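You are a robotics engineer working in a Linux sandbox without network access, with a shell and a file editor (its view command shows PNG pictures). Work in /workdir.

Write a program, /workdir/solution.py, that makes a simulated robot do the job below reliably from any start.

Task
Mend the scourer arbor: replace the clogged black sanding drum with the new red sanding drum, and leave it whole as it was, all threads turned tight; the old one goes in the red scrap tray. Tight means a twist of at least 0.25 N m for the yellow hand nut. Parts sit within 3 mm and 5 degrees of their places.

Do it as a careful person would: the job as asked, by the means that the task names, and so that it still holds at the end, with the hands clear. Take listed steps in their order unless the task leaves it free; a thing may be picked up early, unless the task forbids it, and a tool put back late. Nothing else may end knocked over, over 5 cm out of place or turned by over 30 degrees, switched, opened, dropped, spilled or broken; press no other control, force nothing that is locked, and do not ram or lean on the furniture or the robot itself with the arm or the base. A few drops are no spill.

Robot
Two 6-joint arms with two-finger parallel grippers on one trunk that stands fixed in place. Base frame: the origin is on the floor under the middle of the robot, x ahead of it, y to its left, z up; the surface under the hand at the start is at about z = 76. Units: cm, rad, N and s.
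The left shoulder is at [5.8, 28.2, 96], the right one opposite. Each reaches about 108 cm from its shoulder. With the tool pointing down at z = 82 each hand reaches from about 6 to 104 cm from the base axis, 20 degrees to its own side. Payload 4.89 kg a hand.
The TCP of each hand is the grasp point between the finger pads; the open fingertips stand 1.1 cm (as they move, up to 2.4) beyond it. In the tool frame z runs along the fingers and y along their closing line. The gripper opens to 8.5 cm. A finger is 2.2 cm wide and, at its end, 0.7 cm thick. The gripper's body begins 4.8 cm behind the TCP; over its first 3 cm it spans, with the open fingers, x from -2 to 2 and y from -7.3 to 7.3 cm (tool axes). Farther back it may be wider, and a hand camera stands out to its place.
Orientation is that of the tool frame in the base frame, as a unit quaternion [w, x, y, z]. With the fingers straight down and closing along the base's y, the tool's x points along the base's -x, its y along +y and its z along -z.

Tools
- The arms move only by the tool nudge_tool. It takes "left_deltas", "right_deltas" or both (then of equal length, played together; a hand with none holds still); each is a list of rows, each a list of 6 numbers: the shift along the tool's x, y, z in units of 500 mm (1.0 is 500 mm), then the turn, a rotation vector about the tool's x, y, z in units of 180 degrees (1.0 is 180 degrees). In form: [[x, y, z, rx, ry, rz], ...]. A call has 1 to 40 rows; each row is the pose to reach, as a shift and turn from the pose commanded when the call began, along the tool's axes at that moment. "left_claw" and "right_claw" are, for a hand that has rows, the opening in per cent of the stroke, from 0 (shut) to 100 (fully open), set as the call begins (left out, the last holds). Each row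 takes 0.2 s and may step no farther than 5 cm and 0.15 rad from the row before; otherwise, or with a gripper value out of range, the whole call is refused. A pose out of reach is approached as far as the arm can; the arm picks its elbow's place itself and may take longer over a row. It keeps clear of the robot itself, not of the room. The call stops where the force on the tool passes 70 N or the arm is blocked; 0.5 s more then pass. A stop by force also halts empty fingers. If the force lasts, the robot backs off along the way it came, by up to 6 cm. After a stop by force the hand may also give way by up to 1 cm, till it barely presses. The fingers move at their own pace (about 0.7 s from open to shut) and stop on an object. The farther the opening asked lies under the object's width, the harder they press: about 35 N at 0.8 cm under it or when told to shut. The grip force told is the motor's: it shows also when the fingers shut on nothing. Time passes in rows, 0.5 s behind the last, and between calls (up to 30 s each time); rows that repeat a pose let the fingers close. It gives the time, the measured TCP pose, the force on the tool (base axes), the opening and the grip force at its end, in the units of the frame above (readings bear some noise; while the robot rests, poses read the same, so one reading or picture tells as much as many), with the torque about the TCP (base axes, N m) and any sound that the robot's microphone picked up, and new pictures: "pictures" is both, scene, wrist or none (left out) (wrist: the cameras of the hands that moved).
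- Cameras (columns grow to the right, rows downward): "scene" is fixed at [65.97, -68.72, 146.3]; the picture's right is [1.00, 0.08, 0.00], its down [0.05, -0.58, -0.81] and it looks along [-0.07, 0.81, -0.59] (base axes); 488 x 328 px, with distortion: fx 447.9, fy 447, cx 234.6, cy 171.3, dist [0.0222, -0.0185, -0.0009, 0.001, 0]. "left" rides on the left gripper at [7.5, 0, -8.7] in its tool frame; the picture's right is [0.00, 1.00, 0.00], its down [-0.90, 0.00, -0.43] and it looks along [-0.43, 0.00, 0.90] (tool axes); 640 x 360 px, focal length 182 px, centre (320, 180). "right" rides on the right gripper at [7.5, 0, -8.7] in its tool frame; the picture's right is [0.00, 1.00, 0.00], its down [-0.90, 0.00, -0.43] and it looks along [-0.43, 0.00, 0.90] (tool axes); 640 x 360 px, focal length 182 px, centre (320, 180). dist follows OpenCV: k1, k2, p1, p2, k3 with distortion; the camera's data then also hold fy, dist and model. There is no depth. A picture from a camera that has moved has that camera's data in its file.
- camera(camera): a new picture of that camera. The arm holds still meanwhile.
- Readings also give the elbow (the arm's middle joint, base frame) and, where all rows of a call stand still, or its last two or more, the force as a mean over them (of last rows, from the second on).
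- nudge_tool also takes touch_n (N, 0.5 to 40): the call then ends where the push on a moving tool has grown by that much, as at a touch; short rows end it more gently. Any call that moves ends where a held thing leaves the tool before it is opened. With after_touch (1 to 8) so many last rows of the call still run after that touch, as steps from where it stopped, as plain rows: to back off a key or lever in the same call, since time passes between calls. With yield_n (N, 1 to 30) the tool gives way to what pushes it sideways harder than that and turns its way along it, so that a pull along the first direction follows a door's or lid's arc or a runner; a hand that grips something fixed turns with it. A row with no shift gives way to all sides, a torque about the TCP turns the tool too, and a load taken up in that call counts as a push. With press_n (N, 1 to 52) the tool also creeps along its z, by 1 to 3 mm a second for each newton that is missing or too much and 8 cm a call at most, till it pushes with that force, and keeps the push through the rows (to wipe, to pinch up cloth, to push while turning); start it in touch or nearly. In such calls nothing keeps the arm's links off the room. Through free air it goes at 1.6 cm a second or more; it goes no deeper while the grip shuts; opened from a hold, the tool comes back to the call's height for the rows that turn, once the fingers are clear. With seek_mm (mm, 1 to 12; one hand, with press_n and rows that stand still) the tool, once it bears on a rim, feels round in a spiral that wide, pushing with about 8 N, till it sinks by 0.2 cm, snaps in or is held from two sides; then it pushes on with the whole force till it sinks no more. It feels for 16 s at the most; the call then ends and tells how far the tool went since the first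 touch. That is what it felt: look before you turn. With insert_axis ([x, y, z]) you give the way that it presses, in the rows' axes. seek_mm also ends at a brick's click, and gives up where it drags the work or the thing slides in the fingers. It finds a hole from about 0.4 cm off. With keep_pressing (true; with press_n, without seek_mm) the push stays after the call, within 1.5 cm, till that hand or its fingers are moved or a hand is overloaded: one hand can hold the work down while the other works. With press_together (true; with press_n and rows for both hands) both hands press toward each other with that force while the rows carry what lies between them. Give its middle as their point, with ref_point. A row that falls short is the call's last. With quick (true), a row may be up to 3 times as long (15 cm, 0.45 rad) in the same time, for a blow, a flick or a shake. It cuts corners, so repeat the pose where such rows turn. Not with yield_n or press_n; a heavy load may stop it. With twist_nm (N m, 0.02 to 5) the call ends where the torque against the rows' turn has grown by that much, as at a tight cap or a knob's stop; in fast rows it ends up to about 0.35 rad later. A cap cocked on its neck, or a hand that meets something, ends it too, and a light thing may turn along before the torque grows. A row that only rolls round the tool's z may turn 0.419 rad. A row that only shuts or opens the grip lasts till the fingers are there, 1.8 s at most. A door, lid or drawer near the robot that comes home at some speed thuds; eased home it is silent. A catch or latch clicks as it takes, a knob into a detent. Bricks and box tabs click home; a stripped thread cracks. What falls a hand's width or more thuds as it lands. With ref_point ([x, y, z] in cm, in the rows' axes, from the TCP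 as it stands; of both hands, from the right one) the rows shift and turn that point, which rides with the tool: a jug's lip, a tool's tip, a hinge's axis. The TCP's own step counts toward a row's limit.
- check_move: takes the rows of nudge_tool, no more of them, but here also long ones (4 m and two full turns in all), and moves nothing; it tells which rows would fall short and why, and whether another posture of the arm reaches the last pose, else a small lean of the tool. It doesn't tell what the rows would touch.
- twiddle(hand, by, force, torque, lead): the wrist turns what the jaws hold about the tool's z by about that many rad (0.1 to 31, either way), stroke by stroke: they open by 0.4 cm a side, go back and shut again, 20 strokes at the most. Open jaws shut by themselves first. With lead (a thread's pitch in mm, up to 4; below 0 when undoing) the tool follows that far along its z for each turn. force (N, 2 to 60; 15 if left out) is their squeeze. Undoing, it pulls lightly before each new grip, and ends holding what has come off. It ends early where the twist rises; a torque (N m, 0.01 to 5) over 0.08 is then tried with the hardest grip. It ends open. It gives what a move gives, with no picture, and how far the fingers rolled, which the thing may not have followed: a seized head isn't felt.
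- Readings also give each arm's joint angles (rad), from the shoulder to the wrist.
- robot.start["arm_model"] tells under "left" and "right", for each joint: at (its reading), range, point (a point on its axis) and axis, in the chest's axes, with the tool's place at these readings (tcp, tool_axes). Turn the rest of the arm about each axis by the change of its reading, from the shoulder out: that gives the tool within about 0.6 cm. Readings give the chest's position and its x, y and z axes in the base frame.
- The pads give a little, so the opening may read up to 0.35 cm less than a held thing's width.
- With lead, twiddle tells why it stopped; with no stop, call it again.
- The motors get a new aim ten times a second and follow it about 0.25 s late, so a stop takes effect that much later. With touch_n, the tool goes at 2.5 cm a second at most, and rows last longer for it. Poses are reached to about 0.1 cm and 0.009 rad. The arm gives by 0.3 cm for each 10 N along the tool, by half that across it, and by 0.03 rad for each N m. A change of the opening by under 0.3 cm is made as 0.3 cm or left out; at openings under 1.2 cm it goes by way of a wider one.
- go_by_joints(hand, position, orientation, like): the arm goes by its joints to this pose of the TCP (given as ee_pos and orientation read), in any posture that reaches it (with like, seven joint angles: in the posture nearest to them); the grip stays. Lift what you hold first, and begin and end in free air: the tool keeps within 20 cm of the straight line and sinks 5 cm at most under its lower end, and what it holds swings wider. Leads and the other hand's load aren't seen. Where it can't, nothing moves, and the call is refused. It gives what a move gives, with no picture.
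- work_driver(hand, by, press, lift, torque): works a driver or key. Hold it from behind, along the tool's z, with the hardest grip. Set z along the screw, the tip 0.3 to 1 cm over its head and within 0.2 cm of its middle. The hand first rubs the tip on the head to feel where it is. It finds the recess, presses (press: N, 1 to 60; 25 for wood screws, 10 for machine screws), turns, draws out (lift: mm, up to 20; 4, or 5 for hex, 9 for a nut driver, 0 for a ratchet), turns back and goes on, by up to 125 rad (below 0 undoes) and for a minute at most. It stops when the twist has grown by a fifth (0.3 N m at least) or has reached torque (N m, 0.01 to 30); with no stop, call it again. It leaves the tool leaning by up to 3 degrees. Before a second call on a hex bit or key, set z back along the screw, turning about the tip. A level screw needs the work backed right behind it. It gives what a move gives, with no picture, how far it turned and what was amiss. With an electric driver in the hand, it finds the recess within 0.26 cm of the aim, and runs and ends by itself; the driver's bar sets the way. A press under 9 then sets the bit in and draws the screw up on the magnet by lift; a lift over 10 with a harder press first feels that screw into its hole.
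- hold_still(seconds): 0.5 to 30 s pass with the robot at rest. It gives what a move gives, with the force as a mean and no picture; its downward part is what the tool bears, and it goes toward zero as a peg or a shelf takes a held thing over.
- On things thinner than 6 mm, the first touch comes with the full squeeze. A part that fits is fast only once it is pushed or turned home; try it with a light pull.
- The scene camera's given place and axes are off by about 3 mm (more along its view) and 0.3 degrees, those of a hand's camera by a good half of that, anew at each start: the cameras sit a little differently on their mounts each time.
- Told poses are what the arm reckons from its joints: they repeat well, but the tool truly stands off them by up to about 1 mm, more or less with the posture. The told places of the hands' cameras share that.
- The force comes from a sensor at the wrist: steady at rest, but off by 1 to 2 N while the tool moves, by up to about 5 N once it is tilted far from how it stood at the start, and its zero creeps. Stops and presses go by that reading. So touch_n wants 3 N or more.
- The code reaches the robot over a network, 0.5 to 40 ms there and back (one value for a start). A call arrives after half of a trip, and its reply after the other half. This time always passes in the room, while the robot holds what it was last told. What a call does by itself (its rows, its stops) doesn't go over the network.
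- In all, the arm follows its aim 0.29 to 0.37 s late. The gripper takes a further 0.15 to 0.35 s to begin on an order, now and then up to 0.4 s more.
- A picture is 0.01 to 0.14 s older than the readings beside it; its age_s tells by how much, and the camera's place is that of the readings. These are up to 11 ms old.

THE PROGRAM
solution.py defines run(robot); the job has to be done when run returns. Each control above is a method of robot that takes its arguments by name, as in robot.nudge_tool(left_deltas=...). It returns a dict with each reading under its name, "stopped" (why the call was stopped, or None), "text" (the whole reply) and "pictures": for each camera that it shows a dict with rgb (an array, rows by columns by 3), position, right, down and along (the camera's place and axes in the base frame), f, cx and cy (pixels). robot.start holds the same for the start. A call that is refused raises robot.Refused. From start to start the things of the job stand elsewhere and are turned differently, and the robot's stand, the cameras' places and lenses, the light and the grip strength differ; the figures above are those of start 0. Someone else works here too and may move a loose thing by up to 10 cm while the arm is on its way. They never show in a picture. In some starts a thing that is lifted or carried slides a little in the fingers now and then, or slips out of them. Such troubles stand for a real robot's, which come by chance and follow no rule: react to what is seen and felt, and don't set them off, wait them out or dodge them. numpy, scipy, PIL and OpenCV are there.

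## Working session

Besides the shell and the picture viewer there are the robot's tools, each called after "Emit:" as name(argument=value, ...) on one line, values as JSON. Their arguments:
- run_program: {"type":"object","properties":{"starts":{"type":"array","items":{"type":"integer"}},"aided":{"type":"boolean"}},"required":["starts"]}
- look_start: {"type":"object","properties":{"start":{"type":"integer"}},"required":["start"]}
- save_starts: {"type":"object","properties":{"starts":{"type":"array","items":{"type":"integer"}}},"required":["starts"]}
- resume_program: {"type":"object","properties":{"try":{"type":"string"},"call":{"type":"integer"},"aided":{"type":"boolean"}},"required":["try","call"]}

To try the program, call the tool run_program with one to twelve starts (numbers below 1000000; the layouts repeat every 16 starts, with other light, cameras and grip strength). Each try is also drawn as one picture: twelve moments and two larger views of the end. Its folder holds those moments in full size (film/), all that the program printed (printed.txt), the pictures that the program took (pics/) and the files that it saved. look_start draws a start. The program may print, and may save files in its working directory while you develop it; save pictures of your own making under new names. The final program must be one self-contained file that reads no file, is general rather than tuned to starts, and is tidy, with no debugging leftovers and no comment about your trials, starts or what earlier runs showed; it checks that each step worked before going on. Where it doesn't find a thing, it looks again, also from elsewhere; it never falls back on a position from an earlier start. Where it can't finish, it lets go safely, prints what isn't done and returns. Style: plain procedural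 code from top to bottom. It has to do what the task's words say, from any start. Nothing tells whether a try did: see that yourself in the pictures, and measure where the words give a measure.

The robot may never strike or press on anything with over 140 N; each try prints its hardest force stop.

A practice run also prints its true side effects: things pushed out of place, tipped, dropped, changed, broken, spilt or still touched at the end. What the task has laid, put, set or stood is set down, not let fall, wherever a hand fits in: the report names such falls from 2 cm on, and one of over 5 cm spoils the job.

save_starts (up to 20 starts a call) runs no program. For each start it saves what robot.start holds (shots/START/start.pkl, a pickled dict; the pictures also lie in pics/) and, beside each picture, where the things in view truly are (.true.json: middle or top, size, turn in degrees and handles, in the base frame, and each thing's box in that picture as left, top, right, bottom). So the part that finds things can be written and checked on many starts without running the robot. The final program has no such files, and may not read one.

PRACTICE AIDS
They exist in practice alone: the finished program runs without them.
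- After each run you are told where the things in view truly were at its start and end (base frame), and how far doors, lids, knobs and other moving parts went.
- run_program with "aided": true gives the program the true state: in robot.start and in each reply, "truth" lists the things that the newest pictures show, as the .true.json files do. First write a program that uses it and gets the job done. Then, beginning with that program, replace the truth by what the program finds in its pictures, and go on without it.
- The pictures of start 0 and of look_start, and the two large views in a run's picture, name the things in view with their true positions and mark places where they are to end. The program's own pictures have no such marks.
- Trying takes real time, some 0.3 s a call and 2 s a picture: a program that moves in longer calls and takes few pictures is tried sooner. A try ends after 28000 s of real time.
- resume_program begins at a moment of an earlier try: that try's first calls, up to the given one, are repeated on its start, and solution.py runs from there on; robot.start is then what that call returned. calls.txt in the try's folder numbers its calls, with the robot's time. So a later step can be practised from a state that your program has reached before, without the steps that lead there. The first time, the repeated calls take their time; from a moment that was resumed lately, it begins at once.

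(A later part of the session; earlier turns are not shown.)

```bash
cd /workdir && ls -la . dev runs | head -100 && wc -l dev/main.py && sed -n 1,330p dev/main.py
```

```text
.:
total 72
drwxr-xr-x  7 agent agent  4096 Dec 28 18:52 .
drwxr-xr-x 22 root  root   4096 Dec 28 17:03 ..
drwxr-xr-x  2 agent agent  4096 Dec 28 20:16 dev
drwxr-xr-x  2 agent agent  4096 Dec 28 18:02 pics
drwxr-xr-x 34 agent agent  4096 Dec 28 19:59 runs
drwxr-xr-x 38 agent agent  4096 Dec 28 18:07 shots
-rw-r--r--  1 agent agent   698 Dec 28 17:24 show_truth.py
-rw-r--r--  1 agent agent 40838 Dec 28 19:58 solution.py
drwxr-xr-x  3 agent agent  4096 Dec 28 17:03 start0

dev:
total 232
drwxr-xr-x 2 agent agent  4096 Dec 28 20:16 .
drwxr-xr-x 7 agent agent  4096 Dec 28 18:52 ..
-rw-r--r-- 1 agent agent  1025 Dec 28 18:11 cal0.py
-rw-r--r-- 1 agent agent  2955 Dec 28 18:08 col.py
-rw-r--r-- 1 agent agent  1518 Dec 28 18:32 col2.py
-rw-r--r-- 1 agent agent  1334 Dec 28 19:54 crops.py
-rw-r--r-- 1 agent agent  1825 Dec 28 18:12 geo.py
-rw-r--r-- 1 agent agent  1000 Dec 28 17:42 handgeo.py
-rw-r--r-- 1 agent agent   828 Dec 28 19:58 inject.py
-rw-r--r-- 1 agent agent  1183 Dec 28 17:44 kin.py
-rw-r--r-- 1 agent agent   593 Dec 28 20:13 last.py
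-rw-r--r-- 1 agent agent  2980 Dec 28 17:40 lib0.py
-rw-r--r-- 1 agent agent  5780 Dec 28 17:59 lib1.py
-rw-r--r-- 1 agent agent 40653 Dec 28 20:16 main.py
-rw-r--r-- 1 agent agent 36712 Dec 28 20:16 main_v1.py
-rw-r--r-- 1 agent agent   751 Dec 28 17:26 mont.py
-rw-r--r-- 1 agent agent  1370 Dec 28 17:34 ortho.py
-rw-r--r-- 1 agent agent   951 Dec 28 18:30 showmaps.py
-rw-r--r-- 1 agent agent  1088 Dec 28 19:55 stat_aim.py
-rw-r--r-- 1 agent agent  1777 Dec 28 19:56 stat_face.py
-rw-r--r-- 1 agent agent   966 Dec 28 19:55 stat_thread.py
-rw-r--r-- 1 agent agent   753 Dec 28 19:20 strip_tail.py
-rw-r--r-- 1 agent agent  1052 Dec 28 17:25 t1.py
-rw-r--r-- 1 agent agent  1328 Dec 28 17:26 t2.py
-rw-r--r-- 1 agent agent   976 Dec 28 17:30 t3.py
-rw-r--r-- 1 agent agent  1799 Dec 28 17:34 t4.py
-rw-r--r-- 1 agent agent   505 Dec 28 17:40 t5.py
-rw-r--r-- 1 agent agent  9786 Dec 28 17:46 t6.py
-rw-r--r-- 1 agent agent  1012 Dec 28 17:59 t7.py
-rw-r--r-- 1 agent agent  1402 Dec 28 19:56 t_bad.py
-rw-r--r-- 1 agent agent  3299 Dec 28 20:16 tail.py
-rw-r--r-- 1 agent agent  1308 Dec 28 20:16 test_askew.py
-rw-r--r-- 1 agent agent  1632 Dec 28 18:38 test_hand.py
-rw-r--r-- 1 agent agent  2460 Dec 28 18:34 test_loose.py
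-rw-r--r-- 1 agent agent  1586 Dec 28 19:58 test_rod.py
-rw-r--r-- 1 agent agent  1465 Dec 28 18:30 test_vis.py
-rwxr-xr-x 1 agent agent   293 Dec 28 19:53 tr.sh
-rw-r--r-- 1 agent agent  1773 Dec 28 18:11 vis0.py

runs:
total 136
drwxr-xr-x 34 agent agent 4096 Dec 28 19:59 .
drwxr-xr-x  7 agent agent 4096 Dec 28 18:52 ..
drwxr-xr-x  4 agent agent 4096 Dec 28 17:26 002_start0
drwxr-xr-x  4 agent agent 4096 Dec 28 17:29 003_start0
drwxr-xr-x  4 agent agent 4096 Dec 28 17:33 004_start0
drwxr-xr-x  4 agent agent 4096 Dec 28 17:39 005_start0
drwxr-xr-x  4 agent agent 4096 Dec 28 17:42 006_start0
drwxr-xr-x  4 agent agent 4096 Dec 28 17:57 007_start0
drwxr-xr-x  4 agent agent 4096 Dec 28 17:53 007_start1
drwxr-xr-x  4 agent agent 4096 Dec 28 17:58 007_start14
drwxr-xr-x  4 agent agent 4096 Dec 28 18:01 008_start0
drwxr-xr-x  4 agent agent 4096 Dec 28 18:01 008_start1
drwxr-xr-x  4 agent agent 4096 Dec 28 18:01 008_start14
drwxr-xr-x  4 agent agent 4096 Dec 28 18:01 008_start2
drwxr-xr-x  4 agent agent 4096 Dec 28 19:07 010_start0
drwxr-xr-x  4 agent agent 4096 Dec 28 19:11 010_start3
drwxr-xr-x  4 agent agent 4096 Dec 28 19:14 011_start4
drwxr-xr-x  4 agent agent 4096 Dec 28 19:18 011_start5
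drwxr-xr-x  4 agent agent 4096 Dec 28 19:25 012_start4
drwxr-xr-x  4 agent agent 4096 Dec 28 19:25 012_start5
drwxr-xr-x  4 agent agent 4096 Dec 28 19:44 013_start1
drwxr-xr-x  4 agent agent 4096 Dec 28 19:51 013_start2
drwxr-xr-x  4 agent agent 4096 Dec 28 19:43 013_start4
drwxr-xr-x  4 agent agent 4096 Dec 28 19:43 013_start5
drwxr-xr-x  4 agent agent 4096 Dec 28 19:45 013_start6
drwxr-xr-x  4 agent agent 4096 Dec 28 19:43 013_start7
drwxr-xr-x  4 agent agent 4096 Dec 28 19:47 013_start8
drwxr-xr-x  4 agent agent 4096 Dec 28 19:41 013_start9
drwxr-xr-x  4 agent agent 4096 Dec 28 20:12 014_start10
drwxr-xr-x  4 agent agent 4096 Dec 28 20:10 014_start11
drwxr-xr-x  4 agent agent 4096 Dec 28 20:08 014_start12
drwxr-xr-x  4 agent agent 4096 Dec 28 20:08 014_start13
drwxr-xr-x  4 agent agent 4096 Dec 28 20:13 014_start14
drwxr-xr-x  4 agent agent 4096 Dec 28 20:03 014_start15
921 dev/main.py
"""Mends the scourer arbor with the right arm.

The nut and the parts under it are taken off and parked on the bench, the clogged drum goes
into the scrap tray, and the stack is rebuilt on the new drum and screwed tight.
Lengths are in cm and angles in degrees. A part's place is the middle of its foot.
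"""
import itertools

import cv2
import numpy as np
from scipy import ndimage
from scipy.optimize import least_squares
from scipy.spatial.transform import Rotation

UP = np.array([0.0, 0.0, 1.0])
BENCH = 76.0
SHOULDER = np.array([5.8, -28.2])
REACH_CENTRE, REACH = np.array([6.0, -42.0, 0.0]), 87.0  # the circle in which the wrist moves freely
WOOD = np.array([0.17, -0.29, 4.7])  # log red/green, log blue/green and log brightness
ROD = 16.3  # height of the rod's end and of the tight nut's top
THREAD_START = 15.3  # height of the nut's foot where its thread begins to bite
SEATED = 0.9  # a part seen less than this over its seat is taken to rest on it
PITCH_MM = 1.5
TWIST = 0.4
OPEN = 8.5
HOVER = 4.5
TRIES = 9

# A posture is the hand's yaw and tilt. The low parts are held aslant, so the rod passes the palm.
UPRIGHT = (-90.0, 0.0)
SLANTED = (-90.0, 45.0)
LEAN = -25.0  # this tilt keeps the wrist off the arbor when a part lies at its foot

# seat: height of the foot on the arbor. rims: radii of the edges on the top face. bands: radii
# and colours on the top face. low: height of the fingertips over the foot. squeeze: how far the
# jaws are set under the width; little for soft parts, whose hole would close up.
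NUT = dict(width=3.8, height=1.9, seat=14.4, rims=(1.81, 0.55), bands=((1.2, "yellow"),), hole=(0.05, 0.25),
           posture=UPRIGHT, low=0.45, squeeze=1.0)
FLANGE = dict(width=4.2, height=1.0, seat=13.4, rims=(2.02, 0.65), bands=((1.4, "dark"),), hole=(-0.5, -0.2),
              posture=UPRIGHT, low=0.22, squeeze=1.0)
FELT = dict(width=5.6, height=2.0, seat=11.4, rims=(2.6, 0.6), bands=((1.3, "pale"), (2.1, "pale")), hole=(0.05, 0.25),
            posture=UPRIGHT, low=0.3, squeeze=0.5)
SPACER = dict(width=3.2, height=1.2, rims=(1.57, 0.62), bands=((1.1, "pale"),), hole=(0.05, 0.25), low=0.22, squeeze=1.0)
DRUM = dict(width=5.6, height=3.0, seat=3.6, posture=SLANTED, low=0.3)
PARTS = {
    "nut": NUT,
    "flange": FLANGE,
    "felt bob": FELT,
    "upper spacer": dict(SPACER, seat=10.2, posture=UPRIGHT),
    "blue drum": dict(DRUM, width=5.0, height=2.4, seat=7.8, rims=(1.57, 2.12, 0.6),
                      bands=((1.95, "blue"),), hole=(0.05, 0.2), squeeze=0.5),
    "lower spacer": dict(SPACER, seat=6.6, posture=SLANTED),
    "old drum": dict(DRUM, rims=(2.45, 0.65), bands=((1.2, "dark"), (2.1, "dark")), hole=(-0.5, -0.2), squeeze=1.0),
    "new drum": dict(DRUM, rims=(1.84, 2.38, 0.6), bands=((2.25, "red"),), hole=(0.05, 0.2), squeeze=0.5),
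}
KEPT = ["nut", "flange", "felt bob", "upper spacer", "blue drum", "lower spacer"]
TRAY_RADIUS, TRAY_HEIGHT, TRAY_FLOOR = 8.0, 3.0, 0.4
PLATE_RADIUS, PLATE_HEIGHT = 7.5, 1.0
AT_FOOT = 9.3  # a part nearer than this to the arbor may lean on its plate
UNKNOWN_HEIGHT = 12.0  # assumed for whatever stands beyond the part of the bench that was seen
FINGER_ROW = 203  # the fingers show below this row of the hand camera's picture
HELD_ROW = 172  # and a held drum below this one
VIEWPOINTS = [(-4, -10, 32), (-4, 14, 30), (4, -24, 28), (3, 4, 27), (-12, -2, 32)]

now = {}


class Trouble(Exception):
    """A step didn't work; it can be tried again after a new look."""


class Failed(Exception):
    """The job can't be finished."""


# ---------------------------------------------------------------- moving

def call(control, **arguments):
    now["reply"] = getattr(now["robot"], control)(**arguments)
    return now["reply"]


def pose(hand="right"):
    w, x, y, z = now["reply"][hand + "_orientation"]
    return np.array(now["reply"][hand + "_ee_pos"], float), Rotation.from_quat([x, y, z, w]).as_matrix()


def tool_axes(posture):
    return Rotation.from_euler("ZY", posture, degrees=True).as_matrix() @ np.diag([-1.0, 1.0, -1.0])


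def read_posture():
    """The hand's yaw, counted on past a half turn as the wrist is wound, and its tilt."""
    axes = pose()[1]
    joints = now["reply"]["right_joint angles"]
    yaw = np.degrees(np.arctan2(-axes[0, 1], axes[1, 1]))
    yaw += 360 * round((np.degrees(joints[0] - joints[-1]) - yaw) / 360)
    return np.array([yaw, np.degrees(np.arctan2(axes[2, 0], -axes[2, 2]))])


def fingertip(opening):
    """How far the fingertips stand beyond the TCP; they swing forward as they close."""
    return np.sqrt(5.67 ** 2 - (opening / 2 - 0.55) ** 2) - 3.2


def gripping():
    return now["reply"]["right_grip_force"] > 1.2 and now["reply"]["right_gripper_width"] > 2.5


def play(rows, **options):
    """Runs rows on the right arm. Tells whether they ended at a touch that was asked for."""
    stopped = call("nudge_tool", right_deltas=[list(map(float, row)) for row in rows], **options)["stopped"]
    if "left the tool" in (stopped or ""):
        call("hold_still", seconds=1.5)
    if now["held"] and not gripping():
        raise Trouble("it slipped out of the fingers")
    if stopped and not options.keys() & {"touch_n", "press_n", "twist_nm", "right_claw"}:
        raise Trouble("the arm was stopped on its way")
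    return bool(stopped)


def move(target, posture, step=3.5):
    """Goes in a straight line to a place of the TCP, turning the hand on the way."""
    for _ in range(6):
        start, axes = pose()
        begin = read_posture()
        turn = np.array(posture) - begin
        count = int(max(np.linalg.norm(target - start) / step, np.linalg.norm(turn) / 7.5)) + 1
        rows = []
        for share in np.arange(1, min(count, 22) + 1) / count:
            rotation = Rotation.from_matrix(axes.T @ tool_axes(begin + share * turn))
            rows.append(np.r_[axes.T @ (target - start) * share / 50, rotation.as_rotvec() / np.pi])
        play(rows + rows[-1:])
        if count <= 22:
            return


def shift(way, step, **options):
    """Shifts the hand without turning it. Tells whether it ended at a touch."""
    count = min(int(np.linalg.norm(way) / step) + 1, 38)
    rows = [np.r_[pose()[1].T @ way * k / count / 50, 0, 0, 0] for k in range(1, count + 1)]
    return play(rows + rows[-1:], **options)


def set_jaws(opening):
    now["held"] = None
    play(np.zeros((4, 6)), right_claw=float(np.clip(100 * opening / OPEN, 0, 100)))


def clear_left_arm():
    start, axes = pose("left")
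    way = axes.T @ (np.array([30.0, 40.0, BENCH + 46]) - start)
    count = int(np.linalg.norm(way) / 3.5) + 1
    call("nudge_tool", left_deltas=[[*(way * k / count / 50), 0, 0, 0] for k in range(1, count + 1)])


# ---------------------------------------------------------------- keeping clear of things

def hand_points(opening):
    """Points that fill slices through the fingers, the palm, the camera and the wrist (tool axes)."""
    half = opening / 2
    slices = [(fingertip(opening), -1.1, 1.1, half + 0.7), (-1.5, -1.3, 1.3, half + 1.8),
              (-4.8, -2, 2, half + 3.1), (-8, -2, 2, half + 3.1), (-8, -5.6, 9.7, 3.8),
              (-12, -5.6, 9.7, 3.8), (-17, -5, 5, 5), (-23, -5, 5, 5)]
    return np.array([(x, y, z) for z, back, front, side in slices
                     for x in np.linspace(back, front, int(front - back) // 2 + 2)
                     for y in np.linspace(-side, side, 7)])


def cells_of(places):
    """Where places lie in the maps of the bench."""
    return tuple(np.clip(np.round(places - now["arbor"])[..., :2].astype(int) + 60, 0, 120).T)


def intrusions(tcp, posture, opening, margin, but=None):
    """For each point of the hand, how deep it would lie under the top of something near it."""
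    points = tcp + hand_points(opening) @ tool_axes(posture).T
    heights = np.where(now["free"][cells_of(points)], -np.inf, UNKNOWN_HEIGHT)
    discs = [(now["arbor"], 2.8, ROD), (now["arbor"], PLATE_RADIUS - margin, PLATE_HEIGHT)]
    discs += [(place, PARTS[name]["width"] / 2, PARTS[name]["height"])
              for name, place in now["places"].items() if name != but]
    if now["tray"] is not None and but != "tray":
        discs.append((now["tray"], TRAY_RADIUS - margin, TRAY_HEIGHT))
    for centre, radius, height in discs:
        near = np.linalg.norm(points[:, :2] - centre[:2], axis=1) < radius + margin
        heights[near] = np.maximum(heights[near], height)
    return now["arbor"][2] + heights - points[:, 2]


def travel(target, posture):
    """Goes up as far as is needed to clear everything on the way, across, and down."""
    start, begin = pose()[0], read_posture()
    opening = now["reply"]["right_gripper_width"]
    level = now["arbor"][2] + HOVER + 2
    for share in np.linspace(0, 1, 25):
        tcp = np.r_[start[:2] + share * (target - start)[:2], level]
        level += max(0, 2.7 + intrusions(tcp, begin + share * (posture - begin), opening, 2.0).max())
    step = 2.2 if now["held"] else 3.5
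    if level > start[2] + 0.3:
        shift(UP * (level - start[2]), step)
    if level > target[2] + 0.3:
        move(np.r_[target[:2], level], posture, step)
    move(target, posture, step)


def grip_offset(name, tilt):
    """Where the foot of a well held part is, from the TCP, in the tool's axes."""
    part = PARTS[name]
    tip = np.array([-1.1 * tilt / 45, 0.0, fingertip(part["width"])])
    height = part["low"] + (1.1 - abs(tip[0])) * np.sin(np.radians(abs(tilt)))
    return tip - tool_axes((0, tilt)).T @ UP * height


def grip_point(name, place, posture):
    return place - tool_axes(posture) @ grip_offset(name, posture[1])


def crowding(name, place, posture, but=None):
    """Zero where the arm reaches a part at this place and the open hand has room around it."""
    tcp = grip_point(name, place, posture)
    stretch = distance(tcp - 28 * tool_axes(posture)[:, 2], REACH_CENTRE) - REACH
    depths = intrusions(tcp, posture, PARTS[name]["width"] + 2, 0.8, but or name)
    return np.maximum(depths + 0.5, 0).sum() + 5 * max(stretch, 0)


def postures_at(place, tilt):
    """The postures of one tilt that the wrist can take at a place, the usual one first."""
    bearing = np.degrees(np.arctan2(place[1] - SHOULDER[1], place[0] - SHOULDER[0]))
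    yaws = [-90, -105, -120, -135] if tilt > 10 else sorted(range(-180, 211, 15), key=lambda yaw: abs(yaw + 90))
    return [(float(yaw), tilt) for yaw in yaws if abs(yaw - bearing) < 162]


def free_posture(name, place, tilt, but=None):
    return next((posture for posture in postures_at(place, tilt) if crowding(name, place, posture, but) == 0), None)


def parking_spots(name, tilt):
    """A few bare spots near the arbor where the hand can put a part down and take it up again."""
    arbor = now["arbor"]
    spots = grid(arbor, 30, 1.0)
    disc = np.vstack([ring(radius, 0, 20) for radius in (1, 2.5, 4, 5)])
    spots = spots[share_of(now["overview"], "wood", spots, disc) > 0.93]
    spots = spots[(distance(spots, REACH_CENTRE) < REACH) & (distance(spots, arbor) > AT_FOOT + 1)]
    costs = distance(spots, arbor) - 0.7 * np.minimum(now["inland"][cells_of(spots)], 12)
    for place in now["places"].values():
        costs += 8 * np.maximum(9.5 - distance(spots, place), 0)
    chosen = []
    for spot in spots[np.argsort(costs)]:
        apart = all(distance(spot, other) > 8 for other in chosen)
        if apart and all(free_posture(name, spot, each) for each in (tilt, PARTS[name]["posture"][1])):
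            chosen.append(spot)
            if len(chosen) == 3:
                break
    return chosen


# ---------------------------------------------------------------- seeing

def ramp(values, zero, one):
    return np.clip((values - zero) / (one - zero), 0, 1)


def distance(places, place):
    return np.linalg.norm((places - place)[..., :2], axis=-1)


def ring(radius, height, count=16):
    angles = np.arange(count) * 2 * np.pi / count
    return np.c_[radius * np.cos(angles), radius * np.sin(angles), np.full(count, float(height))]


def grid(centre, span, step):
    offsets = np.arange(-span, span + step / 2, step)
    return centre + np.stack(np.meshgrid(offsets, offsets, [0.0], indexing="ij"), -1).reshape(-1, 3)


def placed_camera(picture, mount):
    """A picture's camera, corrected by a shift and a turn of its mount."""
    axes = np.array([picture["right"], picture["down"], picture["along"]], float)
    return dict(position=picture["position"] + mount[:3] @ axes,
                axes=Rotation.from_rotvec(mount[3:]).as_matrix() @ axes,
                focal=picture["f"], centre=np.array([picture["cx"], picture["cy"]]))


def analyse(picture):
    """A picture's camera, its edges, and how well each pixel fits each colour of the job."""
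    rgb = cv2.GaussianBlur(picture["rgb"].astype(np.float32), (0, 0), 0.5)
    logs = np.log(rgb + 4)
    tint = np.dstack([logs[..., 0] - logs[..., 1], logs[..., 2] - logs[..., 1], logs.mean(axis=2)])
    red, blue, light = np.moveaxis(tint - now["wood"].astype(np.float32), 2, 0)
    grey = ramp(blue - red, 0.14, 0.26) * ramp(red, -0.42, -0.32) * ramp(red, 0.2, 0.1)
    wood = ramp(np.abs(blue - red - 0.15 * light), 0.32, 0.24) * ramp(np.abs(red), 0.2, 0.13)
    colours = dict(wood=wood,
                   yellow=ramp(blue, -0.14, -0.3) * ramp(np.abs(red), 0.28, 0.18),
                   red=ramp(red, 0.2, 0.38),
                   blue=ramp(blue - red, 0.8, 1.05),
                   teal=ramp(red, -0.24, -0.32) * ramp(blue, 0.15, 0.28) * ramp(blue, 0.65, 0.55),
                   pale=grey * ramp(light, -0.4, -0.12), dark=grey * ramp(light, -0.12, -0.35),
                   light=light, tint=tint)
    slopes = [cv2.Sobel(np.sqrt(rgb + 10), -1, *order, ksize=1) / 2 for order in ((1, 0), (0, 1))]
    return dict(placed_camera(picture, now["mount"]), picture=picture, colours=colours, slopes=slopes)


def look():
    return analyse(now["robot"].camera(camera="right")["pictures"]["right"])


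def project(view, points):
    local = (points - view["position"]) @ view["axes"].T
    return view["focal"] * local[..., :2] / np.maximum(local[..., 2:], 1e-3) + view["centre"]


def sample(image, pixels):
    """An image's values at a table of pixel positions; zero outside it."""
    pixels = np.clip(pixels - 0.5, -9, 9999).astype(np.float32)
    return np.concatenate([cv2.remap(image, pixels[k:k + 30000], None, cv2.INTER_LINEAR)
                           for k in range(0, len(pixels), 30000)])


def share_of(view, colour, places, points):
    """For each place, the mean of a colour over points that are given from that place."""
    return sample(view["colours"][colour], project(view, places[:, None] + points)).mean(axis=1)


def hide_fingers(view):
    for colour in view["colours"].values():
        colour[FINGER_ROW:] = 0
    return view
```

```bash
cd /workdir && sed -n 330,680p dev/main.py
```

```text
def face_match(view, name, places):
    """For each place, how well the picture shows the colours of the part's top face there."""
    part = PARTS[name]
    return np.min([share_of(view, colour, places, ring(radius, part["height"]))
                   for radius, colour in part["bands"]], axis=0)


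def rim_strength(view, name, places):
    """For each place and each point on the part's rims, the slope of the picture across the rim."""
    part = PARTS[name]
    points = np.vstack([ring(radius, part["height"], round(28 * radius)) for radius in part["rims"]])
    middle = places.mean(axis=0)
    along = project(view, middle + points + 0.01 * np.cross(UP, points)) - project(view, middle + points)
    along /= np.linalg.norm(along, axis=1, keepdims=True)
    pixels = project(view, places[:, None] + points)
    across = sample(view["slopes"][0], pixels) * along[:, 1:] - sample(view["slopes"][1], pixels) * along[:, :1]
    return np.linalg.norm(across, axis=2)


def fit_part(view, name, guess, span, depth=0.0):
    """The place near a guess, and within depth of its height, where the rims lie best on the edges."""
    sight = guess + UP * PARTS[name]["height"] - view["position"]
    ways = np.array([[1, 0, 0], [0, 1, 0], 5 * sight / abs(sight[2])])
    step, sideways, deep = 0.08, round(span / 0.08), round(depth / 0.4)
    place = guess
    for _ in range(4):
        offsets = itertools.product(*[range(-count, count + 1) for count in (sideways, sideways, deep)])
        places = place + step * np.array(list(offsets)) @ ways
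        place = places[np.sqrt(rim_strength(view, name, places)).mean(axis=1).argmax()]
        step, sideways, deep = step / 2.2, 2, 2 if depth else 0
    return place if (rim_strength(view, name, place[None]) > 0.3).mean() > 0.6 else None


def on_ground(places):
    """The same places at the height of the bench, the arbor's plate or the tray's floor."""
    heights = PLATE_HEIGHT * (distance(places, now["arbor"]) < 5.5)
    if now["tray"] is not None:
        heights = heights + TRAY_FLOOR * (distance(places, now["tray"]) < 4.5)
    return np.c_[places[:, :2], now["arbor"][2] + heights]


def find_loose(view, name, places):
    """The best of these places for a part lying flat, by its face, its hole and the ground around, or None."""
    part = PARTS[name]
    places = on_ground(places)
    places = places[(face_match(view, name, places) > 0.6) & (distance(places, now["arbor"]) > 2.5)]
    if len(places) == 0:
        return None

    def on_ring(colour, radius, height=part["height"]):
        return sample(view["colours"][colour], project(view, places[:, None] + ring(radius, height)))

    band = on_ring("tint", part["bands"][-1][0])
    own = band.mean(axis=1, keepdims=True)
    uneven = np.linalg.norm(band - own, axis=2).mean(axis=1)
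    outline = ramp(np.linalg.norm(on_ring("tint", part["width"] / 2 + 0.6) - own, axis=2), 0.08, 0.2).mean(axis=1)
    darker = np.sort(on_ring("light", 1.1), axis=1)[:, 2] - on_ring("light", 0.15).mean(axis=1)
    grounds = [("wood", True), ("teal", distance(places, now["arbor"]) < 11)]
    if now["tray"] is not None:
        grounds.append(("red", distance(places, now["tray"]) < 12))
    ground = np.max([on_ring(colour, part["width"] / 2 + 0.6, height).T * near
                     for colour, near in grounds for height in (0, part["height"])], axis=0).mean(axis=0)
    scores = (face_match(view, name, places) * ramp(darker, *part["hole"]) * ramp(outline, 0.55, 0.85)
              * ramp(ground, 0.5, 0.8) * ramp(uneven, 0.4, 0.2))
    best = np.argmax(scores + 0.1 * darker - 0.3 * uneven)
    return places[best] if scores[best] > 0.5 else None


def find_on_rod(view, name, highest):
    """The part's place on the arbor's rod, up to a height, or None."""
    heights = np.arange(PARTS[name]["seat"] - 0.3, highest, 0.05)
    places = now["arbor"] + heights[:, None] * UP
    strength = rim_strength(view, name, places)
    scores = np.sqrt(strength).mean(axis=1) * (face_match(view, name, places) > 0.62)
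    best = scores.argmax()
    return places[best] if scores[best] > 0 and (strength[best] > 0.3).mean() > 0.5 else None


def colour_map(view, colour, height, step):
    """Where a colour is, seen from above at a height, on a grid around the arbor; and that grid."""
    places = grid(now["arbor"] + UP * height, 60, step)
    places = places.reshape(round(np.sqrt(len(places))), -1, 3)
    return sample(view["colours"][colour], project(view, places)) > 0.5, places


def largest_patch(view, colour, height, step):
    seen, places = colour_map(view, colour, height, step)
    labels = ndimage.label(ndimage.binary_opening(seen))[0]
    largest = 1 + np.bincount(labels.ravel(), minlength=2)[1:].argmax()
    return ndimage.binary_fill_holes(labels == largest), places


def find_askew(view, name):
    """Patches on the bench with the part's colour and size, however it lies.

    Gives the place of each and, for a part on its side, the hand's yaw that spans its width.
    """
    part, eye = PARTS[name], view["position"]
    seen, places = colour_map(view, part["bands"][-1][1], 1.5, 0.2)
    known = [(now["arbor"] + UP * z, 2.8 if z < part["seat"] else 0.7) for z in range(3, 17)]
    known += [(place + UP * PARTS[other]["height"], PARTS[other]["width"] / 2)
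              for other, place in now["places"].items() if other != name]
    for centre, radius in known:
        scale = (places[0, 0, 2] - eye[2]) / (centre[2] - eye[2])
        seen &= distance(places, eye + scale * (centre - eye)) > scale * radius + 0.2
    labels, count = ndimage.label(ndimage.binary_opening(ndimage.binary_fill_holes(seen), iterations=2))
    found = []
    for label in range(1, count + 1):
        middle, sides, turn = cv2.minAreaRect(places[labels == label][:, :2].astype(np.float32))
        place = np.r_[middle, now["arbor"][2]]
        fits = 0.8 < max(sides) / part["width"] < 1.3 and min(sides) > 0.7 * part["height"]
        if fits and now["inland"][cells_of(place)] > 0:
            on_side = min(sides) < (part["width"] + part["height"]) / 2
            found.append((place, turn + 90 * (sides[0] > sides[1]) if on_side else None))
    return found


def find_tray(view, last_row=FINGER_ROW):
    """The middle of the tray's foot, if the whole tray shows above a row of the picture."""
    patch, places = largest_patch(view, "red", TRAY_HEIGHT / 2, 0.25)
    if not patch.any():
        return None
    outline = places[patch]
    centre, sides, _ = cv2.minAreaRect(outline[:, :2].astype(np.float32))
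    pixels = project(view, outline)
    whole = pixels.min() > 2 and pixels[:, 0].max() < 638 and pixels[:, 1].max() < last_row - 2
    return np.r_[centre, now["arbor"][2]] if whole and 8.5 < min(sides) and 11.5 < max(sides) < 19 else None


def find_arbor(views):
    """The arbor's rough place, from its plate, its blue drum and its nut, or None."""
    places = grid(np.array([60.0, 0.0, BENCH]), 45, 0.75)
    scores = [share_of(view, "teal", places, ring(4.3, PLATE_HEIGHT))
              + share_of(view, "yellow", places, ring(1.1, ROD, 8))
              + share_of(view, "blue", places, ring(1.0, 9.0, 8)) / 2
              + share_of(view, "wood", places, ring(9.5, 0)) / 2 for view in views]
    best = np.sum(scores, axis=0).argmax()
    return places[best] if np.max(scores, axis=0)[best] > 1.25 else None


# ---------------------------------------------------------------- measuring the arbor and the bench

def locate_arbor():
    """Finds the arbor roughly, confirms it from above, and takes the bench's colour from that picture."""
    guess = find_arbor([analyse(picture) for picture in now["robot"].start["pictures"].values()])
    stands = itertools.cycle([(55, -15), (45, 5), (68, -5), (40, -25), (60, 15)])
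    for _ in range(8):
        move(np.r_[next(stands), BENCH + 34] if guess is None else guess + VIEWPOINTS[0], (0, 0))
        view = hide_fingers(look())
        earlier, guess = guess, find_arbor([view])
        if earlier is not None and guess is not None and distance(guess, earlier) < 5:
            around = np.vstack([ring(radius, 0, 40) for radius in (9, 11, 13)])
            now["wood"] = np.median(sample(view["colours"]["tint"], project(view, guess + around[None]))[0], axis=0)
            now["arbor"] = guess
            return
    raise Failed("the arbor was not found")


def sight_nut(target, posture, span):
    """Looks at the tight nut from a pose. Gives the picture and the nut's place by that picture."""
    for aside in (0, 0.6, -0.6):
        move(target + (aside, aside, abs(aside)), posture)
        view = look()
        places = grid(now["arbor"] + UP * PARTS["nut"]["seat"], span, 0.15)
        match = face_match(view, "nut", places)
        nut = fit_part(view, "nut", places[match >= 0.9 * match.max()].mean(axis=0), 0.6, 0.4 * span)
        if nut is not None:
            return view, nut
    raise Failed("the nut was not seen on the arbor")


def measure_arbor():
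    """Feels the nut's height, and sights it from several sides to learn how the camera sits on the hand."""
    seat = UP * PARTS["nut"]["seat"]
    for height, span in ((27, 4), (23, 1.5)):
        now["arbor"] = sight_nut(now["arbor"] + UP * height, (0, 0), span)[1] - seat
    set_jaws(1.6)
    move(now["arbor"] + UP * (ROD + 5.5), (0, 0))
    if not (feel_down(4, force=3) or feel_down(4, force=3)):
        raise Failed("the nut was not felt")
    now["arbor"][2] = pose()[0][2] - fingertip(1.6) - ROD
    shift(UP * 2.5, 1.5)
    set_jaws(OPEN)
    sights = [sight_nut(now["arbor"] + UP * (ROD + 4.5), (yaw, 0), 1) for yaw in (80, 0, -90)]
    for posture in (SLANTED, UPRIGHT):
        for height in (3.5, 0.3):
            sights.append(sight_nut(grip_point("nut", now["arbor"] + seat + UP * height, posture), posture, 1))
        shift(UP * 3.5, 2)
    top = UP * PARTS["nut"]["height"]
    pixels = [project(view, nut + top) for view, nut in sights]

    def misfits(unknown):
        centre, mount = unknown[:3], unknown[3:]
        errors = [project(placed_camera(view["picture"], mount), centre + top) - pixel
                  for (view, _), pixel in zip(sights, pixels)]
        return np.r_[np.ravel(errors) / 0.4, mount[:3] / 0.2, mount[3:] / 0.004,
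                     (centre - now["arbor"] - seat)[2] / 0.04]

    solved = least_squares(misfits, np.r_[now["arbor"] + seat, np.zeros(6)], loss="soft_l1", f_scale=2).x
    now["mount"] = solved[3:]
    now["arbor"][:2] = solved[:2]
    for posture, (view, _) in ((SLANTED, sights[-3]), (UPRIGHT, sights[-1])):
        nut = fit_part(analyse(view["picture"]), "nut", now["arbor"] + seat, 0.5)
        if nut is None:
            raise Failed("the views of the nut don't agree")
        now["rod"][posture] = nut - seat


def map_bench():
    """Notes where the bench is seen to be free of tall things, and how far each place lies from its edges."""
    move(now["arbor"] + VIEWPOINTS[0], (0, 0))
    bench = largest_patch(hide_fingers(look()), "wood", 0, 1.0)[0]
    now["free"] = np.maximum.accumulate(bench[::-1], axis=0)[::-1]
    now["inland"] = ndimage.distance_transform_edt(bench)


def on_bench(view):
    """The places of a fine grid that the picture shows to lie on the bench."""
    bench, places = largest_patch(view, "wood", 0, 0.35)
    near = ndimage.distance_transform_edt(~bench) * 0.35 < 2
    return places[near if now["tray"] is None else near | (distance(places, now["tray"]) < 5)]


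def find_parts(view, name):
    """Renews the places of the loose parts from a picture. Tells whether it shows the named part."""
    places = now["places"]
    found = {other: find_loose(view, other, grid(place, 1.4, 0.35)) for other, place in places.items()}
    if found.get(name) is None:
        now["on rod"] = find_on_rod(view, name, PARTS[name]["seat"] + 1.3)
    if now["on rod"] is None:
        found.setdefault(name, None)
    else:
        found.pop(name, None)
        places.pop(name, None)
    for other in [other for other, place in found.items() if place is None]:
        spots = on_bench(view)
        for place in found.values():
            spots = spots if place is None else spots[distance(spots, place) > 3.2]
        found[other] = find_loose(view, other, spots if other == name else spots[distance(spots, places[other]) < 13])
    places.update({other: place for other, place in found.items() if place is not None})
    return now["on rod"] is not None or found[name] is not None


def survey(name):
    """Finds the tray and the loose parts anew, and looks from more places until it sees the named part."""
    now.update({"on rod": None, "askew": False})
    views = []
    for viewpoint in VIEWPOINTS:
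        travel(now["arbor"] + viewpoint, (0, 0))
        if now["reply"]["right_gripper_width"] < OPEN - 0.5:
            set_jaws(OPEN)
        views.append(hide_fingers(look()))
        now["overview"] = views[0]
        tray = find_tray(views[-1])
        now["tray"] = now["tray"] if tray is None else tray
        if find_parts(views[-1], name) and now["tray"] is not None:
            return
    if now["tray"] is None:
        raise Failed("the tray was not found")
    patches = np.array([place for view in views for place, _ in find_askew(view, name)]).reshape(-1, 3)
    votes = [(distance(patches, place) < 2).sum() for place in patches]
    if max(votes, default=0) > 1:
        now["places"][name], now["askew"] = patches[np.argmax(votes)], True
        return
    now["places"].pop(name, None)
    now["on rod"] = find_on_rod(views[0], name, ROD + 0.5)
    if now["on rod"] is None:
        raise Failed(f"the {name} was not found")


# ---------------------------------------------------------------- handling a part

def held_place():
    tcp, axes = pose()
    return tcp + axes @ now["offset"]


def close_on(name, place):
    part = PARTS[name]
    for _ in range(2):
        set_jaws(part["width"] - part["squeeze"])
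        if gripping() and now["reply"]["right_gripper_width"] < part["width"] + 0.4:
            tcp, axes = pose()
            now["held"], now["offset"] = name, axes.T @ (place - tcp) * (1, 0, 1)
            now["level"] = 5.0 * round(read_posture()[1] / 5)  # the hand's tilt at which the part lies flat
            now["places"].pop(name, None)
            return
    set_jaws(part["width"] + 1.5)
    raise Trouble("the fingers did not close on it")


def see_grip():
    """Sees where the held part sits between the fingers. Tells whether it was seen."""
    view, expected = look(), held_place()
    seen = fit_part(view, now["held"], expected, 1.2, 1.6)
    if seen is None:
        return False
    sight = seen + UP * PARTS[now["held"]]["height"] - view["position"]
    sight /= -sight[2]
    level = seen + sight * (seen[2] - expected[2])
    # Seen from the side, a slide down the fingers shows as a shift; from above, only in the part's size.
    if np.linalg.norm(sight[:2]) > 0.4:
        slide, least = (expected - level)[:2] @ sight[:2] / (sight[:2] @ sight[:2]), 0.33
    else:
        slide, least = expected[2] - seen[2], 0.9
    tcp, axes = pose()
    now["offset"] = axes.T @ (level + sight * slide * (abs(slide) > least) - tcp)
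    return True


def feel_down(way, step=0.12, force=3.5):
    """Lowers the hand by way or until it touches. Tells whether it touched."""
    return way > 0.02 and shift(-UP * way, step, touch_n=force)


def tried_at(place):
    return [yaw for earlier, yaw in now["tried"] if distance(earlier, place) < 2]


def pick(name, posture):
    """Takes a part that lies flat off the bench, with a grip that is true enough to fit it."""
    place = now["places"][name]
    now["tried"].append((place, posture[0]))
    travel(grip_point(name, place, posture) + UP * HOVER, posture)
    set_jaws(PARTS[name]["width"] + 2)
    view = look()
    place = find_loose(view, name, grid(place, 2, 0.2))
    place = None if place is None else fit_part(view, name, place, 0.6)
    if place is None:
        raise Trouble("it is not where it was seen")
    target = grip_point(name, place, posture)
    move(target + UP * (HOVER - 1), posture)
    if feel_down(pose()[0][2] - target[2], 0.35, 5):
        raise Trouble("the fingers met something on the way down")
    close_on(name, place)
    shift(UP * 1.5, 0.5)
    if not see_grip() or np.linalg.norm(now["offset"] - grip_offset(name, posture[1])) > 0.6:
        raise Trouble("it sits badly in the fingers")


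def gather(name):
    """Takes up a loose part by feel, however it lies, after a look from straight above."""
    width, rough = PARTS[name]["width"], now["places"][name]
    travel(rough + (0, -7.5, ROD + 5), UPRIGHT)
    patches = [patch for patch in find_askew(hide_fingers(look()), name) if distance(patch[0], rough) < 4]
    place, across = patches[0] if patches else (rough, None)

    def apart(yaw, other):
        return abs((yaw - other + 90) % 180 - 90)
```

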